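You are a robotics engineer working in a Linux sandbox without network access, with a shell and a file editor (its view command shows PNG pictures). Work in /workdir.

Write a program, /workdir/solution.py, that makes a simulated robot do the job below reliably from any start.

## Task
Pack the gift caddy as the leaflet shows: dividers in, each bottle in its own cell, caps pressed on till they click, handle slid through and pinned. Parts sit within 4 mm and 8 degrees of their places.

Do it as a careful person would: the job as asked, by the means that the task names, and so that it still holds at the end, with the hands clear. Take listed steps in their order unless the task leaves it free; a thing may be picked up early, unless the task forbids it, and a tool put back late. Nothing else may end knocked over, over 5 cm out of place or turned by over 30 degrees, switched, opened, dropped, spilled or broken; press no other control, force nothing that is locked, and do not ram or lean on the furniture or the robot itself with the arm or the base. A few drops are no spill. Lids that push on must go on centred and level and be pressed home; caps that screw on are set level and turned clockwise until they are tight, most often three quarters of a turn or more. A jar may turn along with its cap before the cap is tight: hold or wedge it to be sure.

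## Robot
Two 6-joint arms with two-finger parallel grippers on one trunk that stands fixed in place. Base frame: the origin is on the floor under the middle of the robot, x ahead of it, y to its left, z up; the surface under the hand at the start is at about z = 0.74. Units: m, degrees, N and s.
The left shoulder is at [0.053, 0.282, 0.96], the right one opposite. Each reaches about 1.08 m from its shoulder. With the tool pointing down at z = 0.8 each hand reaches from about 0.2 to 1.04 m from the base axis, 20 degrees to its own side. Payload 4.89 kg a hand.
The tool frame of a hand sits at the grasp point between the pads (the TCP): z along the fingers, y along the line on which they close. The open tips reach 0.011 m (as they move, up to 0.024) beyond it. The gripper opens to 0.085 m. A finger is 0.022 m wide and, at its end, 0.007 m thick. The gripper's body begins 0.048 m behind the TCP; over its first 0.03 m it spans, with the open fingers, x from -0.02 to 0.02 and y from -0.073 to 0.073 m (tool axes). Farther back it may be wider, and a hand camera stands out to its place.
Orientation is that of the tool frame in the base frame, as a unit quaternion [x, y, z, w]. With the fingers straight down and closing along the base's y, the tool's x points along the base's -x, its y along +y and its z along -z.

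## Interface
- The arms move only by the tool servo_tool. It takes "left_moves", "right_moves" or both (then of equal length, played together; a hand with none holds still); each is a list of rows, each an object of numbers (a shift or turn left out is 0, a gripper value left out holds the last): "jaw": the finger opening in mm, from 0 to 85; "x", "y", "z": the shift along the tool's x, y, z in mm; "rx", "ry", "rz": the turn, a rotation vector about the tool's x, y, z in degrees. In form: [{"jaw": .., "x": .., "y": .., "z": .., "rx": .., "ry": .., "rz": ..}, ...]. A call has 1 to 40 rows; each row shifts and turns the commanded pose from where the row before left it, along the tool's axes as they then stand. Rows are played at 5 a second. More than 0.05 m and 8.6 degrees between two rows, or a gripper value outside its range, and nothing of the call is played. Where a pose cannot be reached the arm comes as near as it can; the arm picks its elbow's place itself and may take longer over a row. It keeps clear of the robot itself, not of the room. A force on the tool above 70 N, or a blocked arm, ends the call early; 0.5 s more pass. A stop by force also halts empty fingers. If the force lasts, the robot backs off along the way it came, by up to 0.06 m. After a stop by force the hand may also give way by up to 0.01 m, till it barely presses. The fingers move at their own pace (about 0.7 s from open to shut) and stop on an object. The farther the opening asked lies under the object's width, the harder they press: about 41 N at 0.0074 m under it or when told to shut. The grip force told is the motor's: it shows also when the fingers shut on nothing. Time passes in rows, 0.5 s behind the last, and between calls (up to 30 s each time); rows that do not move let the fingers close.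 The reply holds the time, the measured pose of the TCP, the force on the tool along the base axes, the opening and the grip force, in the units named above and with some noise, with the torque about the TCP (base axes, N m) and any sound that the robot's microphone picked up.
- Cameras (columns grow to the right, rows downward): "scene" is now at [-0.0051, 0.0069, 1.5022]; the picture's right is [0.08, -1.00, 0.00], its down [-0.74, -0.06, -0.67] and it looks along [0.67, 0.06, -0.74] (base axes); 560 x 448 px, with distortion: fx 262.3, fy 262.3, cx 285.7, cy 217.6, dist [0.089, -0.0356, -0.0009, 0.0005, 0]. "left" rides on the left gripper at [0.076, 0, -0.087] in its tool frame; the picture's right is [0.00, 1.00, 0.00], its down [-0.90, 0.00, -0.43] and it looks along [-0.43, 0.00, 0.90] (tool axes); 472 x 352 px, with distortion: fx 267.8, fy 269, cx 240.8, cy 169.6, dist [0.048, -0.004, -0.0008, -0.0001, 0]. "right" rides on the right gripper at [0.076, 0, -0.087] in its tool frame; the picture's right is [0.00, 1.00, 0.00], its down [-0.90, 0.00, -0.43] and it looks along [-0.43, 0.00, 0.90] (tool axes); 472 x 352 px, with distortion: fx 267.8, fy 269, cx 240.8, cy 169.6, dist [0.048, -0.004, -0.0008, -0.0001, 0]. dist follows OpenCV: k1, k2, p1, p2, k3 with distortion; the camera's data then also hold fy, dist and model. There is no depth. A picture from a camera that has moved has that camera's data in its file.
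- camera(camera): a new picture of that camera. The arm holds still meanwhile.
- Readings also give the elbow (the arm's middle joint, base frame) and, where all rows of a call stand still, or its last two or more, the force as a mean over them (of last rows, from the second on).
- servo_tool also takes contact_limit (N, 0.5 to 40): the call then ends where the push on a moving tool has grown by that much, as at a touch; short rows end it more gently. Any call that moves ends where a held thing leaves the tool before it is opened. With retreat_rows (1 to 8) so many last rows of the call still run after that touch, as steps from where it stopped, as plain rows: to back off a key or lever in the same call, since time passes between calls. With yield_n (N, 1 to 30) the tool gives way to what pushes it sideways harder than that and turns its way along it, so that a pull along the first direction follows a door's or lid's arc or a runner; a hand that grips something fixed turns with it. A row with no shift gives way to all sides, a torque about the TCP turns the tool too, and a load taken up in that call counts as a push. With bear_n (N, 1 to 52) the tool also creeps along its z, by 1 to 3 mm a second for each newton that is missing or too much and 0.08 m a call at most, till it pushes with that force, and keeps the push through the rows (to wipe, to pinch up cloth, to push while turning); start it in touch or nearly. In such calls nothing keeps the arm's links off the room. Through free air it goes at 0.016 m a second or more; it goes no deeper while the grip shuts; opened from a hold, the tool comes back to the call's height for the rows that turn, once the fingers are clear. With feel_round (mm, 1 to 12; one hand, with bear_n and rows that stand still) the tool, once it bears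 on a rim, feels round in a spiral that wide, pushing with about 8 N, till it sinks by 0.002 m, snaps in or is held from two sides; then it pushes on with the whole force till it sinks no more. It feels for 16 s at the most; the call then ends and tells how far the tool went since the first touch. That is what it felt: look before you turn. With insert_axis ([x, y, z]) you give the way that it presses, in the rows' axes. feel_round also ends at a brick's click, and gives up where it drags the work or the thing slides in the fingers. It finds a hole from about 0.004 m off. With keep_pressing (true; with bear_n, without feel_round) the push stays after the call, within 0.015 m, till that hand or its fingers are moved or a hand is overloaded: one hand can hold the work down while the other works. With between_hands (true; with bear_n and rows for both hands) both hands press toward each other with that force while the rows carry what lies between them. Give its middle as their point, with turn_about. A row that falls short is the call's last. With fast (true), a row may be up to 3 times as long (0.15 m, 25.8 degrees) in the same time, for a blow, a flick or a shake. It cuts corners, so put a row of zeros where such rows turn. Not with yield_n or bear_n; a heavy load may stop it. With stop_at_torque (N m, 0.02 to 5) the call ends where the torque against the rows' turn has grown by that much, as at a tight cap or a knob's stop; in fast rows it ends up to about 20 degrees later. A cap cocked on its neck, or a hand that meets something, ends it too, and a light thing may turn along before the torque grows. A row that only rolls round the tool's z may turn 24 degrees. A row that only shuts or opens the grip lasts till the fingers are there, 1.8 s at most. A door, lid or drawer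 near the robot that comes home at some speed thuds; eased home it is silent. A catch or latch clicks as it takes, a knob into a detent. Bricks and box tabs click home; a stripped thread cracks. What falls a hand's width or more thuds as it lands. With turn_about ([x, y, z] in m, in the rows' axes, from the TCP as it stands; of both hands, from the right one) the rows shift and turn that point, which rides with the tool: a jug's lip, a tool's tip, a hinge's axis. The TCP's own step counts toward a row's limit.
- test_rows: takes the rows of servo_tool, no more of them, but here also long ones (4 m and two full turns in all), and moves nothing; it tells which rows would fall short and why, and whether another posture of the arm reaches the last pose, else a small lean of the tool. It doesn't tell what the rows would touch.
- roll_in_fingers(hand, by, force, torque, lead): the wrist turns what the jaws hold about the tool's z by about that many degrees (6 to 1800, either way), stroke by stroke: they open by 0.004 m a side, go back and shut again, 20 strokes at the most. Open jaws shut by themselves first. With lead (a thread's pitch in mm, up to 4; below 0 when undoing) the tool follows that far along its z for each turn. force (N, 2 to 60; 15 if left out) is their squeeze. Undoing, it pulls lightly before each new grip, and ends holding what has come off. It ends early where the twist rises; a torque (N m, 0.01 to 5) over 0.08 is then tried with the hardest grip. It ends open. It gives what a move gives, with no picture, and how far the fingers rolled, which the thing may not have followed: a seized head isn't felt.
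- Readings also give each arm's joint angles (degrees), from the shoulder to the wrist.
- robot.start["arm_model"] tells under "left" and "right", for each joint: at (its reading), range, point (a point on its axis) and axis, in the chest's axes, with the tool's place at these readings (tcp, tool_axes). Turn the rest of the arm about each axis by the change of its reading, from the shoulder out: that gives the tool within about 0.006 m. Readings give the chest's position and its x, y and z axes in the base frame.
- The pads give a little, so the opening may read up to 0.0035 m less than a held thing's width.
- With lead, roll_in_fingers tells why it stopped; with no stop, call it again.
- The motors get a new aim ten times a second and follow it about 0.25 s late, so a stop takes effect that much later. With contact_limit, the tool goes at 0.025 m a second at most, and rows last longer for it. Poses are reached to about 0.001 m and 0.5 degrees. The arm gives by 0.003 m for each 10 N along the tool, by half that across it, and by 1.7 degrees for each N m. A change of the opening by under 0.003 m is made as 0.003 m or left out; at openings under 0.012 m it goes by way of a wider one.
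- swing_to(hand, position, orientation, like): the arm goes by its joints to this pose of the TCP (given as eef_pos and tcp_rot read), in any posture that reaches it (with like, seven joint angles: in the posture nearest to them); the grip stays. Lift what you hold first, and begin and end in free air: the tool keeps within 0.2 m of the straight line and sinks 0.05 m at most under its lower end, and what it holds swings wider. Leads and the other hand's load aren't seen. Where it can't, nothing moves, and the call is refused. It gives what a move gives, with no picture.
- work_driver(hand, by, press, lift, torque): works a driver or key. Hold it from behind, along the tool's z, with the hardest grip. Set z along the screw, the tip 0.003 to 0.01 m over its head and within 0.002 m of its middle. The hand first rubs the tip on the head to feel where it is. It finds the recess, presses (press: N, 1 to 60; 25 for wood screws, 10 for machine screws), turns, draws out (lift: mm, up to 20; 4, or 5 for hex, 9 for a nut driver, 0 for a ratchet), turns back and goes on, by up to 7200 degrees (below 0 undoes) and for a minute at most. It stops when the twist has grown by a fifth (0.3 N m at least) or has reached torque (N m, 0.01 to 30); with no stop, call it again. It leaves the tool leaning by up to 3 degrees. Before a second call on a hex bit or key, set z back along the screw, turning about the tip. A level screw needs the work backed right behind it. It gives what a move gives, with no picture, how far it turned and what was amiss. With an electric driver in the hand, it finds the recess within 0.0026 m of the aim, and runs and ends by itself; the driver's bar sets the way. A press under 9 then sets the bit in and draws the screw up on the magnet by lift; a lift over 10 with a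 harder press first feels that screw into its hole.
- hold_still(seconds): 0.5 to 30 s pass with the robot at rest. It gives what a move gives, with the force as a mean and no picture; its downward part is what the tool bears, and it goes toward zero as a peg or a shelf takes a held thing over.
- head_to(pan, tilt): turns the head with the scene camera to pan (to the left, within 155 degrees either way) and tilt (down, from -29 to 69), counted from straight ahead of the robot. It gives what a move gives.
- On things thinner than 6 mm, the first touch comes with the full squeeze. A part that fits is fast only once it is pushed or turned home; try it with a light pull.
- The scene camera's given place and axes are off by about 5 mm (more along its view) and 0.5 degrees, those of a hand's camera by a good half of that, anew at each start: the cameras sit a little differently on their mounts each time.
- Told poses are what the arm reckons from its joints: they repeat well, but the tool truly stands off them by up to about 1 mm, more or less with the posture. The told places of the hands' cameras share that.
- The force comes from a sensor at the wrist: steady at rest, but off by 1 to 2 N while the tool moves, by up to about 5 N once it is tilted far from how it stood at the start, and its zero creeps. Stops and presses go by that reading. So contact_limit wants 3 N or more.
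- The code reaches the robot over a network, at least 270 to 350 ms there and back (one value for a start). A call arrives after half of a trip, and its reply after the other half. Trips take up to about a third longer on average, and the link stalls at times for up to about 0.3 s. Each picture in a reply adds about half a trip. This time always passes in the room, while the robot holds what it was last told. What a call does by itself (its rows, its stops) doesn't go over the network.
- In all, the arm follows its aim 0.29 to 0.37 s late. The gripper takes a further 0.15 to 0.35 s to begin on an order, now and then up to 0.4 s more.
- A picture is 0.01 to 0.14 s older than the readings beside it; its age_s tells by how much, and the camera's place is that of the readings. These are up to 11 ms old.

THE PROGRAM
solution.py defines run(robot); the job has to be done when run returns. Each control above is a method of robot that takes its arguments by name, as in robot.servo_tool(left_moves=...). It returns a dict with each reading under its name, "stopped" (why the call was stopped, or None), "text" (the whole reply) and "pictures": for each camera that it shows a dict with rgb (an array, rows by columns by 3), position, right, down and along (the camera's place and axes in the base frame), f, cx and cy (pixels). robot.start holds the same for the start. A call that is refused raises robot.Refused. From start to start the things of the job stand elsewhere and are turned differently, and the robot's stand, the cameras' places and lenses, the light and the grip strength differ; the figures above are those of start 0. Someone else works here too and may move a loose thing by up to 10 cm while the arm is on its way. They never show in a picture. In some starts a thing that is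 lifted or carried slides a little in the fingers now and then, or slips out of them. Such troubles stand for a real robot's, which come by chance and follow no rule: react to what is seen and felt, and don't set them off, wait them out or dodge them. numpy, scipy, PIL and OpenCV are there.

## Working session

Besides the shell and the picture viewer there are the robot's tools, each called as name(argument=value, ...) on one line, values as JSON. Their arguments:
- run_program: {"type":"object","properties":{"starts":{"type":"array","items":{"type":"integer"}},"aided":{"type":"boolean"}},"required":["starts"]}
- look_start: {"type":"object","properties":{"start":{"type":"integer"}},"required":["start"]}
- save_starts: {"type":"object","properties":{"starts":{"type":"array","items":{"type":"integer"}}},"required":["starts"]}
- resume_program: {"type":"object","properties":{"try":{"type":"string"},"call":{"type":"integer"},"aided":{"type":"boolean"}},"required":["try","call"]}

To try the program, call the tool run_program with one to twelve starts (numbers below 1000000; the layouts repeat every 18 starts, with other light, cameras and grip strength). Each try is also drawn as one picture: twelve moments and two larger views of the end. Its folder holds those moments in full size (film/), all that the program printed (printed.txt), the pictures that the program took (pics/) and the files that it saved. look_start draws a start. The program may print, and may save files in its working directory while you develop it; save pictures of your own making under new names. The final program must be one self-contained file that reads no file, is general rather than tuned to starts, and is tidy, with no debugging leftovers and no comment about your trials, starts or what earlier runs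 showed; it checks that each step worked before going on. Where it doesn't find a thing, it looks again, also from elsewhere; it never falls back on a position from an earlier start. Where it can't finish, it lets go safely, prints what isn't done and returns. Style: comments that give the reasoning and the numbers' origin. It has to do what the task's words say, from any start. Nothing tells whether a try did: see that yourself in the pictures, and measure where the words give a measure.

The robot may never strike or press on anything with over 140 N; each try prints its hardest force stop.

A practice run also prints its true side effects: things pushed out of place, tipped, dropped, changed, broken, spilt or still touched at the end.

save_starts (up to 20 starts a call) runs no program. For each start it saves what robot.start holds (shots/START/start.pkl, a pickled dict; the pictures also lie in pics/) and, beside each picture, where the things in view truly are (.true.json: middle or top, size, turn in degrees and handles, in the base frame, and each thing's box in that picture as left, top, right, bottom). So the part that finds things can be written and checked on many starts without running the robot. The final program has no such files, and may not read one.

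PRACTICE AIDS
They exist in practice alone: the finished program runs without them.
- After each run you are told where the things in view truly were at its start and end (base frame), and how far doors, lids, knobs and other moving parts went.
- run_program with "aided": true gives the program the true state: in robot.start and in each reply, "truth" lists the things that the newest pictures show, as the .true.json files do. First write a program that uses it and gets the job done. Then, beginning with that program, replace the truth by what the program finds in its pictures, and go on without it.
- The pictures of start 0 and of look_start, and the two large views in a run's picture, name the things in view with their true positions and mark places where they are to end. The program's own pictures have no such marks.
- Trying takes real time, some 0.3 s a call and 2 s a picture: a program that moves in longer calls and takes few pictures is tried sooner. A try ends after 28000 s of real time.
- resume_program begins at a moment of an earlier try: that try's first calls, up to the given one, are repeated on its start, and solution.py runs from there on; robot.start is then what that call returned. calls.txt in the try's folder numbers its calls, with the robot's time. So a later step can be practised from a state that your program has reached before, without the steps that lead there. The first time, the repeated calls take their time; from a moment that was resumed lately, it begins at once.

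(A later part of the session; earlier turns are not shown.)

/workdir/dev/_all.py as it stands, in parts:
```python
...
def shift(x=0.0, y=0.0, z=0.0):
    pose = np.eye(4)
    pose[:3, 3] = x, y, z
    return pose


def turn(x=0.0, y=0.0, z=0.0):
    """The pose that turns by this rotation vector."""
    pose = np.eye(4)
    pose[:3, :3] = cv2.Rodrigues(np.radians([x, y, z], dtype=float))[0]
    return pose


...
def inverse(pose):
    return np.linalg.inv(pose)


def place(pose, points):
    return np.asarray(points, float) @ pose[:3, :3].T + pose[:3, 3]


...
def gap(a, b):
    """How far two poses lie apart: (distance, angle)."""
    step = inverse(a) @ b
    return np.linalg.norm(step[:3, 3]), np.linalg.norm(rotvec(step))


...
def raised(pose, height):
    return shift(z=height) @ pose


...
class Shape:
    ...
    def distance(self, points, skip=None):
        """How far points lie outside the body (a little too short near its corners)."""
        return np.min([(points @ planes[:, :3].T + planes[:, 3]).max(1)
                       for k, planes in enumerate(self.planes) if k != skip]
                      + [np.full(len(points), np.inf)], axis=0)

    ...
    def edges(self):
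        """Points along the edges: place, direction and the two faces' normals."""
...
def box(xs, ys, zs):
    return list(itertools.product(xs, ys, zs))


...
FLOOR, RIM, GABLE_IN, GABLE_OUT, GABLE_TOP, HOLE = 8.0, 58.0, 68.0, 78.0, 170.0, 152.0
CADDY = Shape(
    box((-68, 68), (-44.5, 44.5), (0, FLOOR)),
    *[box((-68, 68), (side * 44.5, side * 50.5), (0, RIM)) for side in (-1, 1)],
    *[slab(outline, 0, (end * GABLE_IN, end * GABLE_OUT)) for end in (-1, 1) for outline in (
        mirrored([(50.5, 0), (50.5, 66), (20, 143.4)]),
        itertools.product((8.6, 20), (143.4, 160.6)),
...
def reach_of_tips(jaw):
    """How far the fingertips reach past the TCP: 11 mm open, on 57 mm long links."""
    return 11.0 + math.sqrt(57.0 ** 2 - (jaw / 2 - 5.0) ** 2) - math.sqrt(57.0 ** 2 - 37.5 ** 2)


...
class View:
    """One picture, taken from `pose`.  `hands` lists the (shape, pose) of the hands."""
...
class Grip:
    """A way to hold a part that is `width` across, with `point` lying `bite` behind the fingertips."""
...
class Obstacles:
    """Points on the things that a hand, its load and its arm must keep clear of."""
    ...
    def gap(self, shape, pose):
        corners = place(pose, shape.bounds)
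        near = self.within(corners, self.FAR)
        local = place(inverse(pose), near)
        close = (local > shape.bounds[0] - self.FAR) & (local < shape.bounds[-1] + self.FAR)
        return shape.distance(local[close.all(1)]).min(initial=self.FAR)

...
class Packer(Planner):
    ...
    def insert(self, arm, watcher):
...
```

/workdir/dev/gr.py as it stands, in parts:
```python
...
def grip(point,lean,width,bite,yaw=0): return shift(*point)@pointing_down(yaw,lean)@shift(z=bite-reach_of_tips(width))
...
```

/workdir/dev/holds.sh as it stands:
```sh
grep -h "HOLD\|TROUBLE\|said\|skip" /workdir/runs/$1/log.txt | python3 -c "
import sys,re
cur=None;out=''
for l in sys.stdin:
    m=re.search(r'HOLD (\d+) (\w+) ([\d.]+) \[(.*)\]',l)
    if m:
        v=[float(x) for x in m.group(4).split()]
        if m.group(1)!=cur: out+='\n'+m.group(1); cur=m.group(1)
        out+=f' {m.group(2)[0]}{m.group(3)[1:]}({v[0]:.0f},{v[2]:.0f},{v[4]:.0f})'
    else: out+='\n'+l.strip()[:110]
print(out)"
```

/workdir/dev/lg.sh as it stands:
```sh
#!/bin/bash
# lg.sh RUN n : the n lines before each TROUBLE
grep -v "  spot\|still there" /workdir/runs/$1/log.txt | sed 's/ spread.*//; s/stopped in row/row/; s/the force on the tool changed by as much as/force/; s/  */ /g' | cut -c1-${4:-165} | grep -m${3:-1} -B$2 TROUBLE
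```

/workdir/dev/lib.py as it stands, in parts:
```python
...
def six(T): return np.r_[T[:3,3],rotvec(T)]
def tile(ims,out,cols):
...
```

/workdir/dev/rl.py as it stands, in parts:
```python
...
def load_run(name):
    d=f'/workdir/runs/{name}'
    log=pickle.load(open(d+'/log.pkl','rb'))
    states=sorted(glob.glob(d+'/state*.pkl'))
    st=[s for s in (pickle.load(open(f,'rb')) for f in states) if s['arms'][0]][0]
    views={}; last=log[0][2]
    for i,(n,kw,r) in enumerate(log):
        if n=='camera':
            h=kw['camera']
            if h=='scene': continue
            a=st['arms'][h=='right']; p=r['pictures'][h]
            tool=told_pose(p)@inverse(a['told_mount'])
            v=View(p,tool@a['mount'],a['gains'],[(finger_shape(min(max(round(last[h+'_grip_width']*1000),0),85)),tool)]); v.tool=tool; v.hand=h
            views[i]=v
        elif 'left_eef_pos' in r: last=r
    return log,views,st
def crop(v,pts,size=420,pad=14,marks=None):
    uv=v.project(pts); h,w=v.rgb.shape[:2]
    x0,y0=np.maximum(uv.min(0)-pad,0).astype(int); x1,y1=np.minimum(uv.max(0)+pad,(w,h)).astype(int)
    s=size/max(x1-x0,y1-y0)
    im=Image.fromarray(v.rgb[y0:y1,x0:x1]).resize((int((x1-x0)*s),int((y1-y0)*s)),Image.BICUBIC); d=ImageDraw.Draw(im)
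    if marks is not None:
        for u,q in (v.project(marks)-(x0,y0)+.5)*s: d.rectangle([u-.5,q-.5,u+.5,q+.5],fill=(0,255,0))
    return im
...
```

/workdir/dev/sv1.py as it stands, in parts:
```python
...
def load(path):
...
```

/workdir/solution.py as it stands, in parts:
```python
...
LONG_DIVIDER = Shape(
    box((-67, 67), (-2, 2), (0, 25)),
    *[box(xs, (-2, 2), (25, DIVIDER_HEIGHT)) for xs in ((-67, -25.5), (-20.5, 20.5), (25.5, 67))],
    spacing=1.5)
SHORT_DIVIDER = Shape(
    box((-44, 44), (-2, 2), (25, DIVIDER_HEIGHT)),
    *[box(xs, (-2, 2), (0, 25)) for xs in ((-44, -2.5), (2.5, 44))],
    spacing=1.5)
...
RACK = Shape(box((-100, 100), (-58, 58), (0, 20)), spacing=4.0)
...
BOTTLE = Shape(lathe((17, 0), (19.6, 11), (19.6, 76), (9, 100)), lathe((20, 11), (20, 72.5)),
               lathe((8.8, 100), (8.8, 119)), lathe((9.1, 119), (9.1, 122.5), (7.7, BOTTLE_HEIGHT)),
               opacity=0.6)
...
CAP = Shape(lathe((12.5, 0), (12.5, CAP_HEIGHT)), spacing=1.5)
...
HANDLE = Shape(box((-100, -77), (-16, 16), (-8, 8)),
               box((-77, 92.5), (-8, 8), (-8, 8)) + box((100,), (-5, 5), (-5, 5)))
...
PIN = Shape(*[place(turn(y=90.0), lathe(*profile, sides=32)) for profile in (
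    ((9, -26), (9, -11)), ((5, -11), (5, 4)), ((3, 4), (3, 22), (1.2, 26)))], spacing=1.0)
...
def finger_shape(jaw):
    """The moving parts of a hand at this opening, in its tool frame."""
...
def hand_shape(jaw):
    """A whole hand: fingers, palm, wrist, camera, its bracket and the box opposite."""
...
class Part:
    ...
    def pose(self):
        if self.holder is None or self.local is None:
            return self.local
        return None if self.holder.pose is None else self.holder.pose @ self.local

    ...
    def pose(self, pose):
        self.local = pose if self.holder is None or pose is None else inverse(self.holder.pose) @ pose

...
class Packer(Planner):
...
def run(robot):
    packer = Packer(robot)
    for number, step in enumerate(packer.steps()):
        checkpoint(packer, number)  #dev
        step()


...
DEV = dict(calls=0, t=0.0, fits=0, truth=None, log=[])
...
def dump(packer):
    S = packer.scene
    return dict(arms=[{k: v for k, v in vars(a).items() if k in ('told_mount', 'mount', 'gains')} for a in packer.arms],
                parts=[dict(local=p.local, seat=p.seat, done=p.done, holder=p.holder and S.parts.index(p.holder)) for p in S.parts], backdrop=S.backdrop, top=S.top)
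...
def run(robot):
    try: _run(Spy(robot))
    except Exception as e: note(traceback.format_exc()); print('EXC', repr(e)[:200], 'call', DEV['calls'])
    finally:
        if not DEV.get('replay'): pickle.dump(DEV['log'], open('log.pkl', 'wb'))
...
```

```bash
cd /workdir
awk '/=== step 2/,/=== step 4/' runs/011_start9/log.txt | sed 's/ spread.*//; s/  */ /g' | cut -c1-110; echo; dev/lg.sh 011_start2 14 1 | cut -c1-130
```

```text
[36 81s] === step 2
[36 81s] plan long divider 7.9 left
[36 81s] travel left [587.6 419.8 869.6] room 29 h 140 True
[38 87s] fit5 rack 1.00/89 moved [ 0.5 -0.4 0. 0. 0. 0. ]
[38 87s] fit6 long divider 0.86/226 moved [0.2 0.1 0. 0. 0. 0. ]
[41 94s] grasp [ 0.3 -0.3 -0.2 -0. 0.1 0.1] w 4.0 [ 0.5 -0.5 1. ]
[42 96s] travel left [714.8 85.1 983.8] room 18 h 190 False
[43 101s] lookout 0.74
[43 101s] travel right [650.6 -39.8 938.8] room 40 h 140 False
[45 104s] fit7 caddy 0.91/242 moved [-0.3 0.3 -0.1 0.2 0. 0.1]
[46 104s] fit8 caddy 0.96/537 moved [-0.6 -0.5 -0.3 -0.1 -0.1 -0.1]
[46 104s] fit9 long divider 0.89/388 moved [-0.8 -0. 0.4 -0. -0. -0. ]
[46 104s] hold vs grip [-1. -0. -0.4 -0.1 0. 0. ]
[46 104s] off [ -1.2 -2. 172.1 0. -0.1 19.8]
[49 117s] fit10 caddy 0.93/243 moved [ 0.4 0.1 0.5 0.1 -0.1 -0.1]
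[50 117s] fit11 caddy 0.97/353 moved [-1.2 -0.1 -1. -0. 0.1 0.3]
[50 117s] fit12 long divider 0.77/310 moved [-0.1 0.1 0.9 0.1 0.3 0.2]
[50 117s] hold vs grip [-0.6 -0.2 -1.1 0.1 -0.3 -0.2]
[50 117s] off [-0.4 0.9 57.7 0.4 0.3 0.5]
[51 124s] end [ 0.4 0.1 0.7 -0.2 -0.3 0.1] [-1.7 1.8 4.1]
[54 128s] fit13 caddy 0.95/267 moved [-0.4 -0. -0.4 -0.2 -0. -0. ]
[55 128s] fit14 caddy 0.98/470 moved [-0.8 -0.2 -0.7 -0. 0.1 0.2]
[55 128s] fit15 long divider 0.80/362 moved [-0.5 -0.4 -0.1 0. 0. -0. ]
[55 128s] === step 3
[55 128s] plan short divider 5.1 left
[55 128s] travel right [ 450. -490. 1080.] room 40 h 140 False
[56 133s] travel left [563.2 497.2 867.7] room 17 h 190 False
[58 138s] fit16 rack 1.00/91 moved [ 0.2 0.2 0. 0. 0. -0.1]
[58 138s] fit17 short divider 0.98/122 moved [-0.1 -0.3 0. 0. 0. 0.2]
[61 145s] grasp [-0.1 0.1 0.3 0. 0. 0.1] w 4.0 [ 0.6 -1.6 2. ]
[62 146s] travel left [704. 63. 889.3] room 22 h 230 True
[63 154s] lookout 0.6
[63 154s] travel right [743.2 -67.2 936.3] room 27 h 140 False
[65 158s] fit18 caddy 0.98/328 moved [ 0.4 -0. -0. -0.1 -0. 0. ]
[66 158s] fit19 caddy 0.95/506 moved [-0.6 -1. -0.5 0. -0. -0.1]
[66 158s] fit20 short divider 0.81/291 moved [-0.4 0.1 0. -0. 0.3 -0.1]
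[66 158s] hold vs grip [ 0.2 -0.1 -0.5 -0. -0.3 0. ]
[66 158s] off [-0.9 0.9 81.4 -0.1 0.1 -0.1]
[68 162s] fit21 caddy 0.94/284 moved [-0.2 -0.4 0. 0. -0. 0. ]
[69 162s] fit22 caddy 0.92/493 moved [-0.4 -0.6 -0.4 0. 0. -0.1]
[69 162s] fit23 short divider 0.75/244 moved [-0.2 0. 0.1 0. -0.2 -0. ]
[69 162s] hold vs grip [-0.1 -0.2 -0.7 -0. -0.1 0.1]
[69 162s] off [-0.5 -0.2 56.7 -0.1 -0.1 -0.2]
[70 170s] end [ 0.3 0.1 0.2 0.1 -0.1 -0.1] [-1.4 2.1 5.6]
[73 173s] fit24 caddy 0.96/290 moved [0.6 0.1 0.1 0. 0. 0.1]
[74 173s] fit25 caddy 0.93/518 moved [-0.6 -0.7 -0.5 0. 0. -0.1]
[74 173s] fit26 short divider 0.99/198 moved [ 0. 0.1 -0.3 0. -0. -0. ]
[74 173s] === step 4
[383 909s] === step 20
[383 909s] travel right [ 450. -490. 1080.] room 26 h 140 False

[22 26s] travel left [537.5 259.5 869.6] room 40 h 140 False
[24 54s] fit1 rack 1.00/87 moved [ 0.2 -0.5 0. 0. 0. 0.1]
[24 54s] fit2 long divider 0.76/200 moved [0.2 0.5 0. 0. 0. 0.1]
[27 60s] grasp [-0.5 -0.5 0.1 -0.1 -0. 0.1] w 4.1 [-0.5 0.7 0.5]
[28 62s] travel left [499.4 64.6 983.4] room 18 h 190 False
[29 66s] lookout 0.78
[29 66s] travel right [537.2 -62.6 940.7] room 40 h 140 False
[31 70s] fit3 caddy 0.98/254 moved [-0.2 -0.1 -1.2 -0.1 0. 0.2]
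[32 70s] fit4 caddy 0.93/474 moved [ 0.1 0.6 1.1 0.2 -0. -0.1]
[32 70s] fit5 long divider 0.90/410 moved [-1.1 -0.1 -0.3 -0.1 0. -0.1]
[32 70s] hold vs grip [-0.6 -0. -0. -0.1 -0. 0. ]
[32 70s] off [ -0.5 0.3 172.2 -0.1 0. 20. ]
[34 82s] stop left row 5 (left hand): force w [-0.4 0.5 -0.6]
[37 93s] fit6 caddy 0.35/88 moved [ 6.1 3.9 0.5 0.1 -0.3 2.9]
[37 93s] TROUBLE the caddy is not where it was
```

```bash
cd /workdir && nproc; free -g | head -2; ls dev; cat dev/replay.py 2>/dev/null | head -40; cat dev/lib.py | head -30
```

```text
2
               total        used        free      shared  buff/cache   available
Mem:               3           0           3           0           0           3
_all.py
_resume.py
b1.py
b2.py
base.py
build.py
c1.py
c2.py
c3.py
cal.pkl
cal005.pkl
cal006.pkl
cal1.py
cal2.py
col1.py
col2.py
col3.py
collect.py
dims.py
ex1.py
ex2.py
exp_slide.py
fits.py
gr.py
gr2.py
harness.py
holds.sh
ins.py
lg.sh
lib.py
m1.py
m2.py
m3.py
mock.py
mont.py
pad1.py
pad2.py
pad3.py
pp.py
probe.py
rect.py
resume.py
rk.py
rl.py
sv1.py
sv2.py
t1.py
t2.py
t3.py
t4.py
tm.py
import glob,pickle,sys,time
src=''.join(open(f).read() for f in sorted(glob.glob('/workdir/src/*.py')))
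open('/workdir/dev/_all.py','w').write(src)
sys.path.insert(0,'/workdir/dev')
from _all import *
from PIL import Image, ImageDraw
np.set_printoptions(suppress=True,linewidth=200,precision=2)
def tcp_of(r,h):
    T=shift(*np.multiply(r[h+'_eef_pos'],1000)); T[:3,:3]=Rotation.from_quat(r[h+'_tcp_rot']).as_matrix(); return T
def six(T): return np.r_[T[:3,3],rotvec(T)]
def tile(ims,out,cols):
    ims=[Image.fromarray(i) if isinstance(i,np.ndarray) else i for i in ims]
    rows=[ims[i:i+cols] for i in range(0,len(ims),cols)]
    W=Image.new('RGB',(max(sum(i.width+3 for i in r) for r in rows),sum(max(i.height for i in r)+3 for r in rows)))
    y=0
    for r in rows:
        x=0
        for i in r: W.paste(i,(x,y)); x+=i.width+3
        y+=max(i.height for i in r)+3
    W.save(out)
def draw_fit(f,s=3,pad=14,size=None,vi=0):
    o=f.outlines[vi]; n0=sum(len(q.points) for q in f.outlines[:vi]); hits=f.hits[n0:n0+len(o.points)]
    uv=o.view.project(place(f.pose,o.points)); h,w=o.view.rgb.shape[:2]
    x0,y0=np.maximum(uv.min(0)-pad,0).astype(int); x1,y1=np.minimum(uv.max(0)+pad,(w,h)).astype(int)
    if size: s=min(size[0]/(x1-x0),size[1]/(y1-y0))
    im=Image.fromarray(o.view.rgb[y0:y1,x0:x1]).resize((int((x1-x0)*s),int((y1-y0)*s)),Image.BICUBIC); d=ImageDraw.Draw(im)
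    for (u,v),k in zip((uv-(x0,y0)+.5)*s,hits): d.rectangle([u-.7,v-.7,u+.7,v+.7],fill=(0,255,0) if k else (255,0,0))
    d.text((2,2),f'{f.share:.2f} {f.count}',fill=(255,255,0))
    return im
```

```bash
cd /workdir && mkdir -p cases && cat > dev/capture.py <<'E'
"""replay a run offline and save every Packer.see call as a test case"""
import sys,pickle,os,importlib.util,inspect,numpy as np
name=sys.argv[1]; d=f'/workdir/runs/{name}'
log=pickle.load(open(d+'/log.pkl','rb'))
os.makedirs('/tmp/rp_'+name,exist_ok=True); os.chdir('/tmp/rp_'+name)
spec=importlib.util.spec_from_file_location('sol',d+'/solution.py'); S=importlib.util.module_from_spec(spec); sys.modules['sol']=S; spec.loader.exec_module(S)
S.DEV['replay']=True; S.checkpoint=lambda *a:None; S.show=lambda *a:None
class R:
    class Refused(Exception): pass
    start=log[0][2]; k=0
    def __getattr__(s,n):
        def call(**kw):
            R.k+=1; assert log[R.k][0]==n,(R.k,n); return log[R.k][2]
        return call
names={id(getattr(S,n)):n for n in 'CADDY LONG_DIVIDER SHORT_DIVIDER RACK BOTTLE CAP HANDLE PIN'.split()}
def code(shape):
    if id(shape) in names: return names[id(shape)]
    for j in range(86):
        if S.finger_shape(j) is shape: return ('finger',j)
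        if len(shape.solids)>7 and S.hand_shape(j) is shape: return ('hand',j)
cases=[]; nominal={}
g=S.Packer.grasp
def grasp(self,arm,part,grip):
    g(self,arm,part,grip); nominal[arm.name]=(part.local.copy(),R.k)
S.Packer.grasp=grasp
F=S.Fit
class Fit(F):
    def __init__(s,shape,pose,views,slack,others=(),frame=None):
        F.__init__(s,shape,pose,views,slack,others,frame)
        st=[f.function for f in inspect.stack(0)[1:5]]
        if 'identify' in st or 'spot' in st or 'find_mount' in st or 'read_rack' in st or id(shape) not in names or 'fit_on_table' in st: return
        arm=[a for a in P[0].arms if a.load]
        c=dict(run=name,call=R.k,stack=st,shape=code(shape),pose=pose,slack=slack,frame=frame,result=s.pose,share=s.share,
               others=[(code(a),b) for a,b in others],views=[dict(rgb=v.rgb,colour_gain=v.colour.sum((0,1))/v.rgb.sum((0,1)),pose=v.pose.copy(),matrix=v.matrix,dist=v.dist,hands=[(code(a),b) for a,b in v.hands]) for v in views],
               caddy=P[0].scene.caddy.pose)
        if arm: a=arm[0]; c.update(tool=a.pose,jaw=a.jaw,grip=a.grip.pose,nominal=nominal.get(a.name,(a.hold,R.k)),load=a.load.name)
        cases.append(c)
S.Fit=Fit; P=[]
i=S.Packer.__init__
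def init(s,r): i(s,r); P.append(s)
S.Packer.__init__=init
S.run(R())
pickle.dump(cases,open(f'/workdir/cases/{name}.pkl','wb')); print(name,len(cases),R.k,len(log))
E
(for r in 011_start14 011_start5 011_start9 011_start10 012_start4 011_start12 011_start13; do python3 dev/capture.py $r; done > /tmp/cap1.txt 2>&1 &) ; (for r in 011_start6 011_start8 011_start2 011_start3 013_start4; do OMP_NUM_THREADS=1 python3 dev/capture.py $r; done > /tmp/cap2.txt 2>&1 &); python3 dev/pp.py 011_start14 4 243:170,120,310,260 245:170,120,310,260 316:170,120,310,260 318:170,120,310,260 249:170,90,310,230 237:170,90,310,230 290:170,120,310,260 292:170,120,310,260
```

```text
(no output)
```

View /workdir/pics/a.png

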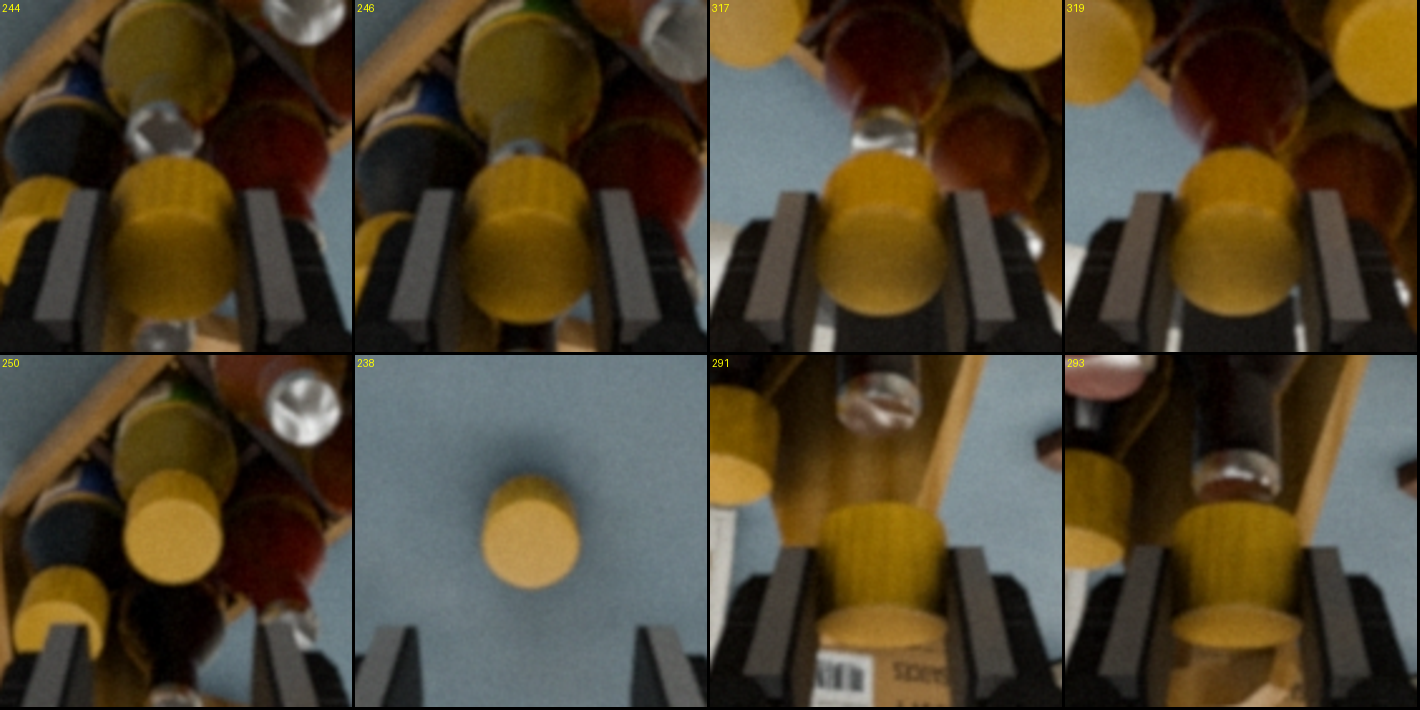

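```bash
cd /workdir && cat > dev/gr3.py <<'E'
import sys; sys.path.insert(0,'/workdir/dev')
from lib import *
ob=Obstacles(CADDY.skin)
def room(pose,grip,jaw): return ob.gap(hand_shape(jaw),pose@grip.pose)
def part_room(shape,pose): return min(CADDY.distance(place(pose,shape.edges[:,0])).min(),99)
print('LONG: rows = offsets z, cols = yaw')
g=Grip((43,0,37),4,11,180,14)
seat=shift(z=FLOOR)
for z in (172,150,130,110,90,75,62,40,25,13):
    print(z,[ (yaw,round(room(seat@shift(z=z)@turn(z=yaw),g,10),1),round(part_room(LONG_DIVIDER,seat@shift(z=z)@turn(z=yaw)),1)) for yaw in (0,10,15,20)], 'y13',round(room(seat@shift(y=13,z=z),g,10),1))
print('SHORT')
for x in (-23,23):
  seat=shift(x,0,FLOOR)@turn(z=90)
  g=Grip((-23,0,37),4,9,180,43)
  for z in (170,150,130,110,90,70,55,40,25,13):
    print(x,z,[(t,round(room(seat@shift(44,0,z)@turn(y=t)@shift(-44),g,10),1)) for t in (0,6,10)])
E
python3 dev/gr3.py
```

```text
LONG: rows = offsets z, cols = yaw
172 [(0, np.float64(40.0), np.float64(10.0)), (10, np.float64(39.8), np.float64(10.0)), (15, np.float64(39.3), np.float64(10.0)), (20, np.float64(38.6), np.float64(12.0))] y13 40.0
150 [(0, np.float64(21.3), np.float64(1.0)), (10, np.float64(19.8), np.float64(1.7)), (15, np.float64(18.7), np.float64(2.8)), (20, np.float64(18.6), np.float64(4.4))] y13 21.3
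130 [(0, np.float64(12.5), np.float64(1.0)), (10, np.float64(10.5), np.float64(1.7)), (15, np.float64(9.9), np.float64(2.8)), (20, np.float64(9.6), np.float64(4.4))] y13 12.5
110 [(0, np.float64(12.5), np.float64(1.0)), (10, np.float64(10.0), np.float64(1.7)), (15, np.float64(10.8), np.float64(2.8)), (20, np.float64(10.3), np.float64(4.4))] y13 12.5
90 [(0, np.float64(12.9), np.float64(1.0)), (10, np.float64(11.7), np.float64(1.7)), (15, np.float64(11.2), np.float64(2.8)), (20, np.float64(9.6), np.float64(4.4))] y13 12.5
75 [(0, np.float64(14.2), np.float64(1.0)), (10, np.float64(11.7), np.float64(1.7)), (15, np.float64(11.3), np.float64(2.8)), (20, np.float64(9.2), np.float64(4.4))] y13 12.6
62 [(0, np.float64(14.7), np.float64(1.0)), (10, np.float64(11.7), np.float64(1.7)), (15, np.float64(11.3), np.float64(2.8)), (20, np.float64(9.2), np.float64(4.4))] y13 12.5
40 [(0, np.float64(14.7), np.float64(1.0)), (10, np.float64(11.7), np.float64(1.7)), (15, np.float64(11.1), np.float64(2.8)), (20, np.float64(8.0), np.float64(4.4))] y13 14.7
25 [(0, np.float64(14.8), np.float64(1.0)), (10, np.float64(11.7), np.float64(1.7)), (15, np.float64(10.2), np.float64(2.8)), (20, np.float64(7.1), np.float64(4.4))] y13 13.0
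13 [(0, np.float64(7.4), np.float64(1.0)), (10, np.float64(7.2), np.float64(1.7)), (15, np.float64(7.3), np.float64(2.8)), (20, np.float64(6.9), np.float64(4.4))] y13 7.4
SHORT
-23 170 [(0, np.float64(34.2)), (6, np.float64(39.9)), (10, np.float64(40.0))]
-23 150 [(0, np.float64(26.5)), (6, np.float64(26.5)), (10, np.float64(28.6))]
-23 130 [(0, np.float64(26.5)), (6, np.float64(26.5)), (10, np.float64(26.5))]
-23 110 [(0, np.float64(26.5)), (6, np.float64(26.5)), (10, np.float64(26.5))]
-23 90 [(0, np.float64(18.6)), (6, np.float64(18.9)), (10, np.float64(19.6))]
-23 70 [(0, np.float64(15.2)), (6, np.float64(9.7)), (10, np.float64(7.4))]
-23 55 [(0, np.float64(13.4)), (6, np.float64(9.7)), (10, np.float64(6.6))]
-23 40 [(0, np.float64(10.5)), (6, np.float64(6.9)), (10, np.float64(5.4))]
-23 25 [(0, np.float64(7.3)), (6, np.float64(4.6)), (10, np.float64(1.9))]
-23 13 [(0, np.float64(4.6)), (6, np.float64(2.1)), (10, np.float64(-0.4))]
23 170 [(0, np.float64(34.2)), (6, np.float64(39.9)), (10, np.float64(40.0))]
23 150 [(0, np.float64(26.5)), (6, np.float64(26.5)), (10, np.float64(28.6))]
23 130 [(0, np.float64(26.5)), (6, np.float64(26.5)), (10, np.float64(26.5))]
23 110 [(0, np.float64(26.5)), (6, np.float64(26.5)), (10, np.float64(26.5))]
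23 90 [(0, np.float64(18.6)), (6, np.float64(18.9)), (10, np.float64(19.6))]
23 70 [(0, np.float64(15.2)), (6, np.float64(9.7)), (10, np.float64(7.4))]
23 55 [(0, np.float64(13.4)), (6, np.float64(9.7)), (10, np.float64(6.6))]
23 40 [(0, np.float64(10.5)), (6, np.float64(6.9)), (10, np.float64(5.4))]
23 25 [(0, np.float64(7.3)), (6, np.float64(4.6)), (10, np.float64(1.9))]
23 13 [(0, np.float64(4.6)), (6, np.float64(2.1)), (10, np.float64(-0.4))]
```

```bash
cd /workdir && cat > dev/t5.py <<'E'
import sys; sys.path.insert(0,'/workdir/dev')
from rl import *
log,views,st=load_run('011_start2')
for k in (33,34,35): print(k,log[k][0],len(log[k][1].get('left_moves',[])),log[k][2]['left_eef_pos'],log[k][2]['left_wrist_force'],(log[k][2]['stopped'] or '')[:200])
C=st['parts'][0]['local']
ims=[]
for k in (30,31):
    if k not in views: k+=2
    v=views[k]; f=Fit(CADDY,C,[v],(6,6,2,.4,.4,4))
    for e in (-1,1):
        pts=place(f.pose,box((e*68,e*60),(-14,14),(30,80)))
        ims.append(crop(v,pts,400,6,place(f.pose,[(e*68,y,z) for y in (-10,0,10) for z in (40,50,58,66,74)])))
tile(ims,'/workdir/pics/a.png',4)
E
python3 dev/t5.py; cat /tmp/cap1.txt /tmp/cap2.txt
```

```text
Traceback (most recent call last):
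ValueError: not enough values to unpack (expected 2, got 0)

During handling of the above exception, another exception occurred:

Traceback (most recent call last):
  File "/workdir/dev/t5.py", line 3, in <module>
    log,views,st=load_run('011_start2')
                 ~~~~~~~~^^^^^^^^^^^^^^
  File "/workdir/dev/rl.py", line 19, in load_run
    tool=told_pose(p)@inverse(a['told_mount'])
                      ~~~~~~~^^^^^^^^^^^^^^^^^
  File "/workdir/dev/_all.py", line 43, in inverse
    return np.linalg.inv(pose)
           ~~~~~~~~~~~~~^^^^^^
numpy.linalg.LinAlgError: 0-dimensional array given. Array must be at least two-dimensional
```

```bash
cd /workdir && sed -i "s/if s\['arms'\]\[0\]\]\[0\]/if s['arms'][0].get('mount') is not None][0]/" dev/rl.py && python3 dev/t5.py; cat /tmp/cap1.txt /tmp/cap2.txt
```

```text
33 servo_tool 40 [0.4963, 0.0777, 0.8898] [-0.5, 0.8, 0.5] 
34 servo_tool 5 [0.4966, 0.0773, 0.8782] [-0.4, 0.5, -0.6] stopped in row 5 (left hand): the force on the tool changed by as much as was asked; the commanded pose now lies on the row's line, as far along as the tool got
35 servo_tool 40 [0.4975, 0.0654, 0.9587] [-0.5, 1.1, -3.0] 
```

View /workdir/pics/a.png

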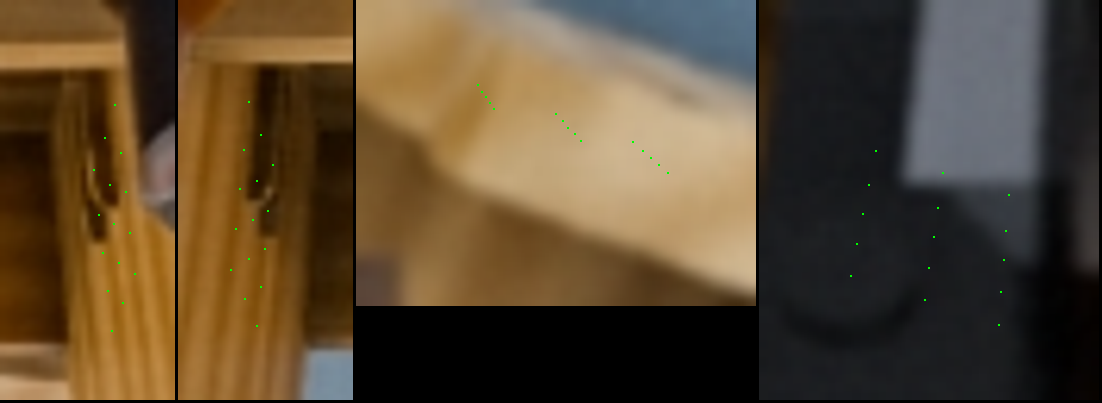

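```bash
cd /workdir && sleep 420; cat /tmp/cap1.txt /tmp/cap2.txt; ls -la cases
```

```text
Trying again, as the fingers missed the cap.
Trying again, as the cap is not in its place.
Trying again, as the cap is not where it was.
Trying again, as the cap is not where it was.
Trying again, as the cap is not where it was.
EXC Failed('gave up') call 447
011_start14 130 447 448
Trying again, as the short divider does not go in.
EXC SystemError('holding') call 105
011_start5 37 105 106
011_start9 156 384 385
Trying again, as the caddy is not where it was.
EXC SystemError('holding') call 126
011_start10 54 126 127
012_start4 126 324 325
Trying again, as the right arm fell short.
EXC SystemError('holding') call 86
011_start12 23 86 87
Trying again, as a cap does not click.
011_start6 181 461 462
011_start8 144 369 370
Trying again, as the caddy is not where it was.
EXC SystemError('holding') call 40
011_start2 5 40 41
Trying again, as the red bottle slipped out of the fingers.
Trying again, as the short divider slipped out of the fingers.
Trying again, as the short divider is not to be seen.
Trying again, as the short divider is not to be seen.
Trying again, as the short divider is not to be seen.
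EXC Failed('gave up') call 228
011_start3 25 228 229
013_start4 132 353 354
total 263540
drwxr-xr-x 2 agent agent     4096 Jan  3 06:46 .
drwxr-xr-x 9 agent agent     4096 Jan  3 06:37 ..
-rw-r--r-- 1 agent agent 17033448 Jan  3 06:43 011_start10.pkl
-rw-r--r-- 1 agent agent  8512968 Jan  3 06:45 011_start12.pkl
-rw-r--r-- 1 agent agent 31198629 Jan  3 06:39 011_start14.pkl
-rw-r--r-- 1 agent agent  2004642 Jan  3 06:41 011_start2.pkl
-rw-r--r-- 1 agent agent  9517346 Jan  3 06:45 011_start3.pkl
-rw-r--r-- 1 agent agent 13020997 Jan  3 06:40 011_start5.pkl
-rw-r--r-- 1 agent agent 43842048 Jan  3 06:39 011_start6.pkl
-rw-r--r-- 1 agent agent 36741312 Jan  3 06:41 011_start8.pkl
-rw-r--r-- 1 agent agent 38774664 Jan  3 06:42 011_start9.pkl
-rw-r--r-- 1 agent agent 36087941 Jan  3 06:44 012_start4.pkl
-rw-r--r-- 1 agent agent 33103713 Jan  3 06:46 013_start4.pkl
```

```bash
cd /workdir && cat > dev/cases.py <<'E'
import sys; sys.path.insert(0,'/workdir/dev')
from lib import *
import _all
def shp(c): return getattr(_all,c) if isinstance(c,str) else (finger_shape if c[0]=='finger' else hand_shape)(c[1])
def views_of(c):
    out=[]
    for v in c['views']:
        m=v['matrix']; w=View(dict(rgb=v['rgb'],f=m[0,0],fy=m[1,1],cx=m[0,2],cy=m[1,2],dist=v['dist']),v['pose'],v['colour_gain'],[(shp(a),b) for a,b in v['hands']]); out.append(w)
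    return out
def others_of(c): return [(shp(a),b) for a,b in c['others']]
def load(names,test):
    for n in names:
        seen=set()
        for c in pickle.load(open(f'/workdir/cases/{n}.pkl','rb')):
            if test(c) and (c['call'],c['shape']) not in seen: seen.add((c['call'],c['shape'])); yield c
R011=['011_start%d'%k for k in (2,3,5,6,8,9,10,12,14)]
E
cat > dev/h1.py <<'E'
from cases import *
kind=sys.argv[1]; names=R011 if len(sys.argv)<3 else sys.argv[2:]
for c in load(names,lambda c:c['shape']==kind and ('see_load' in c['stack'] or 'look' in c['stack'])):
    V,O=views_of(c),others_of(c); S=shp(kind); tool=c['tool']; prior=tool@c['nominal'][0]
    pads=tool@shift(z=reach_of_tips(c['jaw'])-8)
    def d(f): 
        s=six(inverse(pads)@f.pose@inverse(prior)@pads); return f"{f.share:.2f} ({s[0]:4.1f},{s[2]:4.1f},{s[4]:4.1f})"
    a=Fit(S,prior,V,(.01,.01,.01,.01,.01,.01),O,pads)
    b=Fit(S,prior,V,(.15,.15,.15,.1,.1,.1),O,pads)
    w=Fit(S,raised(prior,-7),V,(4,.3,10,.3,6,.3),O,pads)
    print(c['run'][-7:],c['call'],'fixed',f'{a.share:.2f}','| tight',d(b),'| wide',d(w),flush=True)
E
cd dev; python3 h1.py SHORT_DIVIDER > /tmp/a.txt & python3 h1.py BOTTLE 012_start4 > /tmp/b.txt; wait; cat /tmp/a.txt; awk '{print}' /tmp/b.txt | cut -c8- | head -62
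```

```text
_start3 112 fixed 0.85 | tight 0.82 ( 0.0, 0.2,-0.0) | wide 0.87 ( 0.0, 0.8,-0.4)
_start3 115 fixed 0.74 | tight 0.73 ( 0.0, 0.2,-0.0) | wide 0.82 ( 0.5, 1.2,-1.0)
_start5 66 fixed 0.77 | tight 0.75 (-0.0, 0.0,-0.0) | wide 0.83 (-0.0, 0.8,-0.0)
_start5 69 fixed 0.68 | tight 0.67 (-0.1,-0.1,-0.0) | wide 0.72 ( 1.1,-0.4,-1.5)
_start5 74 fixed 0.71 | tight 0.80 ( 0.3,-0.0, 0.1) | wide 0.86 (-0.2, 0.1, 1.4)
_start5 77 fixed 0.65 | tight 0.65 ( 0.1,-0.0, 0.1) | wide 0.82 ( 1.3,-1.2,-0.2)
_start5 84 fixed 0.70 | tight 0.75 ( 0.2,-0.0, 0.1) | wide 0.80 (-0.3,-0.5, 1.7)
_start5 87 fixed 0.66 | tight 0.67 ( 0.1,-0.0, 0.0) | wide 0.83 ( 1.6,-1.2,-0.4)
_start5 94 fixed 0.42 | tight 0.42 ( 0.0, 0.1, 0.0) | wide 0.84 (-0.5,-1.0, 6.8)
_start5 97 fixed 0.45 | tight 0.45 ( 0.0, 0.0, 0.0) | wide 0.79 ( 0.8,-1.7, 5.6)
_start6 52 fixed 0.88 | tight 0.88 (-0.0, 0.0,-0.0) | wide 0.89 ( 0.1, 0.1,-0.1)
_start6 55 fixed 0.83 | tight 0.83 (-0.0, 0.0,-0.0) | wide 0.82 ( 0.1,-0.1,-0.2)
_start6 71 fixed 0.85 | tight 0.84 (-0.0, 0.2,-0.0) | wide 0.84 (-0.0, 0.4,-0.1)
_start6 74 fixed 0.82 | tight 0.82 ( 0.0, 0.1,-0.0) | wide 0.82 ( 0.3, 0.1,-0.3)
_start8 66 fixed 0.75 | tight 0.78 ( 0.2, 0.1, 0.1) | wide 0.81 ( 0.3, 0.5, 0.4)
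_start8 69 fixed 0.63 | tight 0.65 ( 0.3, 0.1, 0.1) | wide 0.75 ( 0.4, 0.1, 0.8)
_start8 85 fixed 0.71 | tight 0.71 ( 0.1, 0.0, 0.0) | wide 0.71 (-0.4, 0.3, 1.0)
_start8 88 fixed 0.56 | tight 0.56 ( 0.1,-0.0, 0.0) | wide 0.58 ( 0.7,-0.9,-0.4)
_start9 66 fixed 0.81 | tight 0.80 (-0.1,-0.1,-0.1) | wide 0.81 (-0.1,-0.2,-0.2)
_start9 69 fixed 0.72 | tight 0.73 (-0.1,-0.1,-0.0) | wide 0.74 (-0.4,-0.4, 0.0)
_start9 85 fixed 0.75 | tight 0.75 (-0.1,-0.1,-0.0) | wide 0.79 (-0.5,-0.1,-1.2)
_start9 88 fixed 0.71 | tight 0.71 (-0.1,-0.0,-0.0) | wide 0.76 (-0.5,-1.9,-2.1)
start10 66 fixed 0.75 | tight 0.79 (-0.1, 0.3,-0.1) | wide 0.82 (-0.6, 0.8, 0.1)
start10 69 fixed 0.79 | tight 0.79 ( 0.0, 0.1,-0.0) | wide 0.76 ( 0.1, 0.3,-0.1)
start10 74 fixed 0.66 | tight 0.66 ( 0.1,-0.0, 0.0) | wide 0.84 (-0.2, 0.5, 2.2)
start10 77 fixed 0.59 | tight 0.60 ( 0.1, 0.0, 0.0) | wide 0.80 ( 0.5,-0.2, 1.8)
start10 93 fixed 0.83 | tight 0.82 (-0.1, 0.1,-0.0) | wide 0.83 (-0.8,-0.2,-1.4)
start10 96 fixed 0.76 | tight 0.76 (-0.1,-0.0,-0.0) | wide 0.78 (-0.4,-1.2,-1.5)
start10 104 fixed 0.44 | tight 0.50 ( 0.0,-0.0,-0.0) | wide 0.52 (-8.0,-4.5, 9.8)
start10 107 fixed 0.41 | tight 0.43 (-0.0, 0.0, 0.0) | wide 0.51 (-2.2, 0.5, 8.9)
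start10 115 fixed 0.33 | tight 0.33 (-0.0, 0.0, 0.0) | wide 0.41 (-1.1,15.5,-4.8)
start10 118 fixed 0.30 | tight 0.30 ( 0.0,-0.0, 0.0) | wide 0.37 (-1.2, 2.1,-8.8)
start12 66 fixed 0.83 | tight 0.83 (-0.1, 0.1,-0.0) | wide 0.89 (-0.3, 0.7,-0.1)
start12 69 fixed 0.71 | tight 0.74 (-0.1, 0.1,-0.0) | wide 0.80 (-0.0, 0.7,-0.3)
start14 66 fixed 0.75 | tight 0.78 ( 0.0, 0.2,-0.0) | wide 0.80 ( 0.1, 0.6, 0.0)
start14 69 fixed 0.70 | tight 0.70 ( 0.1, 0.1, 0.0) | wide 0.69 (-0.1, 0.5, 0.4)
start14 85 fixed 0.48 | tight 0.46 (-0.0, 0.0,-0.0) | wide 0.71 (-0.4, 1.6,-3.2)
start14 88 fixed 0.43 | tight 0.40 (-0.0, 0.0,-0.0) | wide 0.58 (-1.0, 1.3,-2.4)
 29 fixed 0.72 | tight 0.78 ( 0.0, 0.0,-0.1) | wide 0.84 ( 2.0,-2.2,-1.2)
 31 fixed 0.70 | tight 0.80 ( 0.0, 0.0,-0.1) | wide 0.88 ( 1.9,-2.2,-1.1)
 33 fixed 0.75 | tight 0.75 ( 0.0, 0.0,-0.1) | wide 0.86 ( 2.1,-2.3,-1.2)
 34 fixed 0.73 | tight 0.78 (-0.0, 0.0,-0.1) | wide 0.86 ( 2.1,-2.3,-1.2)
 44 fixed 0.77 | tight 0.79 ( 0.1,-0.0, 0.1) | wide 0.84 ( 0.7,-0.8, 0.2)
 46 fixed 0.83 | tight 0.89 ( 0.1,-0.0, 0.1) | wide 0.90 ( 0.6,-0.7, 0.2)
 48 fixed 0.75 | tight 0.78 ( 0.1,-0.0, 0.1) | wide 0.80 ( 0.6,-0.7, 0.2)
 49 fixed 0.76 | tight 0.79 ( 0.1,-0.0, 0.1) | wide 0.83 ( 0.6,-0.8, 0.2)
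 59 fixed 0.62 | tight 0.72 ( 0.1, 0.0,-0.0) | wide 0.88 ( 2.4,-2.6,-1.3)
 61 fixed 0.66 | tight 0.71 ( 0.1, 0.0,-0.0) | wide 0.86 ( 2.6,-2.6,-1.6)
 63 fixed 0.64 | tight 0.75 ( 0.1, 0.0,-0.0) | wide 0.89 ( 2.2,-2.5,-1.2)
 64 fixed 0.64 | tight 0.71 ( 0.1, 0.0,-0.0) | wide 0.90 ( 2.3,-2.5,-1.2)
 74 fixed 0.56 | tight 0.81 ( 0.4, 0.2, 0.1) | wide 0.93 ( 1.9,-1.7,-1.4)
 76 fixed 0.59 | tight 0.89 ( 0.3, 0.2, 0.0) | wide 0.91 ( 0.7,-0.1,-0.1)
 78 fixed 0.56 | tight 0.83 ( 0.4, 0.2, 0.1) | wide 0.93 ( 1.9,-1.7,-1.3)
 79 fixed 0.57 | tight 0.83 ( 0.4, 0.2, 0.1) | wide 0.92 ( 2.0,-1.7,-1.4)
 89 fixed 0.69 | tight 0.85 ( 0.3, 0.1, 0.1) | wide 0.85 ( 1.1,-0.8,-0.1)
 91 fixed 0.73 | tight 0.84 ( 0.3, 0.1, 0.1) | wide 0.82 ( 1.1,-0.8,-0.1)
 93 fixed 0.69 | tight 0.85 ( 0.3, 0.1, 0.1) | wide 0.86 ( 1.1,-0.7,-0.1)
 94 fixed 0.70 | tight 0.85 ( 0.3, 0.1, 0.1) | wide 0.85 ( 1.1,-0.8,-0.1)
 105 fixed 0.87 | tight 0.89 (-0.0,-0.0,-0.0) | wide 0.91 ( 0.5,-1.1,-0.1)
 107 fixed 0.91 | tight 0.93 (-0.0,-0.1, 0.0) | wide 0.92 ( 0.3,-0.8, 0.0)
 109 fixed 0.88 | tight 0.90 (-0.0,-0.0,-0.0) | wide 0.91 ( 0.5,-1.1,-0.0)
 110 fixed 0.89 | tight 0.90 (-0.0,-0.1,-0.0) | wide 0.92 ( 0.5,-1.1,-0.0)
 121 fixed 0.80 | tight 0.83 ( 0.2, 0.1, 0.0) | wide 0.80 ( 2.1,-2.4,-1.5)
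 123 fixed 0.85 | tight 0.87 ( 0.2, 0.1, 0.0) | wide 0.89 ( 1.9,-2.2,-1.4)
 125 fixed 0.82 | tight 0.85 ( 0.2, 0.1, 0.0) | wide 0.85 ( 2.1,-2.4,-1.5)
 126 fixed 0.80 | tight 0.85 ( 0.2, 0.1, 0.0) | wide 0.84 ( 2.2,-2.5,-1.5)
 149 fixed 0.75 | tight 0.77 ( 0.1,-0.0, 0.0) | wide 0.89 ( 2.2,-2.4,-1.5)
 151 fixed 0.73 | tight 0.73 ( 0.1,-0.0, 0.0) | wide 0.85 ( 2.2,-2.5,-1.5)
 153 fixed 0.72 | tight 0.74 ( 0.1, 0.1, 0.0) | wide 0.89 ( 2.0, 2.1,-0.9)
 154 fixed 0.70 | tight 0.72 ( 0.1, 0.0, 0.0) | wide 0.90 ( 2.1, 2.0,-1.0)
 164 fixed 0.66 | tight 0.72 ( 0.3, 0.2,-0.1) | wide 0.91 ( 2.3,-2.0,-1.0)
 166 fixed 0.65 | tight 0.80 ( 0.3, 0.2,-0.1) | wide 0.94 ( 1.0,-0.3, 0.3)
 168 fixed 0.64 | tight 0.75 ( 0.3, 0.2,-0.1) | wide 0.92 ( 2.3,-1.9,-1.0)
 169 fixed 0.66 | tight 0.76 ( 0.3, 0.2,-0.1) | wide 0.93 ( 2.3,-1.9,-1.0)
 179 fixed 0.68 | tight 0.84 ( 0.2,-0.0, 0.1) | wide 0.87 ( 0.9,-1.1, 0.1)
 181 fixed 0.71 | tight 0.84 ( 0.2,-0.0, 0.1) | wide 0.86 ( 0.9,-1.2, 0.1)
 183 fixed 0.71 | tight 0.84 ( 0.2,-0.0, 0.1) | wide 0.86 ( 0.9,-1.0, 0.1)
 184 fixed 0.71 | tight 0.82 ( 0.2,-0.0, 0.1) | wide 0.82 ( 1.2, 0.3,-1.3)
 195 fixed 0.79 | tight 0.91 (-0.1,-0.0,-0.1) | wide 0.94 ( 0.7,-1.0,-0.7)
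 197 fixed 0.70 | tight 0.92 (-0.1,-0.0,-0.1) | wide 0.91 ( 0.7,-1.0,-0.6)
 199 fixed 0.84 | tight 0.92 (-0.1,-0.0,-0.1) | wide 0.93 ( 0.7,-1.0,-0.7)
 200 fixed 0.83 | tight 0.92 (-0.1,-0.1,-0.1) | wide 0.94 ( 0.7,-1.1,-0.7)
 211 fixed 0.60 | tight 0.69 ( 0.1, 0.1,-0.1) | wide 0.84 ( 2.4,-2.3,-1.3)
 213 fixed 0.72 | tight 0.76 ( 0.1, 0.1,-0.1) | wide 0.91 ( 2.2,-2.1,-1.2)
 215 fixed 0.59 | tight 0.64 ( 0.1, 0.1,-0.1) | wide 0.81 ( 2.4,-2.4,-1.3)
 216 fixed 0.63 | tight 0.67 ( 0.1, 0.1,-0.1) | wide 0.86 ( 2.4,-2.3,-1.3)
 226 fixed 0.82 | tight 0.84 ( 0.2, 0.0, 0.1) | wide 0.84 ( 0.7,-0.7, 0.1)
 228 fixed 0.85 | tight 0.87 ( 0.2, 0.0, 0.1) | wide 0.89 ( 0.7,-0.6, 0.1)
 230 fixed 0.77 | tight 0.81 ( 0.2, 0.0, 0.1) | wide 0.82 ( 0.8,-0.7, 0.0)
 231 fixed 0.76 | tight 0.81 ( 0.2, 0.0, 0.1) | wide 0.83 ( 0.8,-0.8, 0.0)
 241 fixed 0.77 | tight 0.78 (-0.0,-0.1, 0.0) | wide 0.87 ( 2.1,-2.5,-1.8)
 243 fixed 0.77 | tight 0.75 (-0.0,-0.1, 0.0) | wide 0.86 ( 2.2,-2.8,-1.8)
 245 fixed 0.77 | tight 0.77 (-0.0,-0.1, 0.0) | wide 0.90 ( 1.4,-0.3,-2.0)
 246 fixed 0.77 | tight 0.77 (-0.0,-0.1, 0.0) | wide 0.90 ( 1.4,-0.2,-2.0)
 269 fixed 0.81 | tight 0.87 ( 0.2,-0.0, 0.1) | wide 0.86 ( 0.9,-1.0, 0.1)
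 271 fixed 0.83 | tight 0.86 ( 0.1,-0.0, 0.1) | wide 0.86 ( 0.9,-1.2, 0.0)
 273 fixed 0.82 | tight 0.85 ( 0.2,-0.0, 0.1) | wide 0.85 ( 0.8,-0.9, 0.1)
 274 fixed 0.81 | tight 0.86 ( 0.2,-0.0, 0.1) | wide 0.85 ( 0.8,-1.0, 0.1)
 285 fixed 0.94 | tight 0.93 (-0.1,-0.1,-0.1) | wide 0.94 ( 0.5,-0.9,-0.3)
 287 fixed 0.52 | tight 0.51 ( 0.0, 0.0, 0.0) | wide 0.92 (-0.3, 2.8, 1.1)
```

```bash
cd /workdir && python3 dev/pp.py 012_start4 6 121:190,90,290,270 125:190,90,290,270 151:190,90,290,270 153:190,90,290,270 285:190,90,290,270 287:190,90,290,270; tail -12 /tmp/b.txt | cut -c8-
```

```text
 285 fixed 0.94 | tight 0.93 (-0.1,-0.1,-0.1) | wide 0.94 ( 0.5,-0.9,-0.3)
 287 fixed 0.52 | tight 0.51 ( 0.0, 0.0, 0.0) | wide 0.92 (-0.3, 2.8, 1.1)
 289 fixed 0.46 | tight 0.77 ( 0.6, 0.3, 0.3) | wide 0.92 (-0.2, 2.6, 1.1)
 290 fixed 0.46 | tight 0.78 ( 0.6, 0.3, 0.3) | wide 0.92 (-0.2, 2.6, 1.0)
 301 fixed 0.59 | tight 0.58 ( 0.1, 0.1,-0.1) | wide 0.84 ( 2.6,-2.2,-1.1)
 303 fixed 0.68 | tight 0.70 ( 0.2, 0.2,-0.1) | wide 0.91 ( 2.4,-1.8,-1.0)
 305 fixed 0.59 | tight 0.60 ( 0.1, 0.1,-0.1) | wide 0.82 ( 2.6,-2.1,-1.1)
 306 fixed 0.59 | tight 0.60 ( 0.1, 0.1,-0.1) | wide 0.81 ( 2.5,-2.1,-1.1)
 316 fixed 0.67 | tight 0.78 ( 0.4, 0.2, 0.1) | wide 0.80 ( 1.0,-0.5, 0.1)
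 318 fixed 0.75 | tight 0.91 ( 0.4, 0.2, 0.1) | wide 0.90 ( 0.9,-0.4, 0.2)
 320 fixed 0.69 | tight 0.80 ( 0.4, 0.2, 0.1) | wide 0.82 ( 1.1,-0.6, 0.1)
 321 fixed 0.69 | tight 0.81 ( 0.4, 0.2, 0.1) | wide 0.88 ( 2.0,-1.9,-0.9)
```

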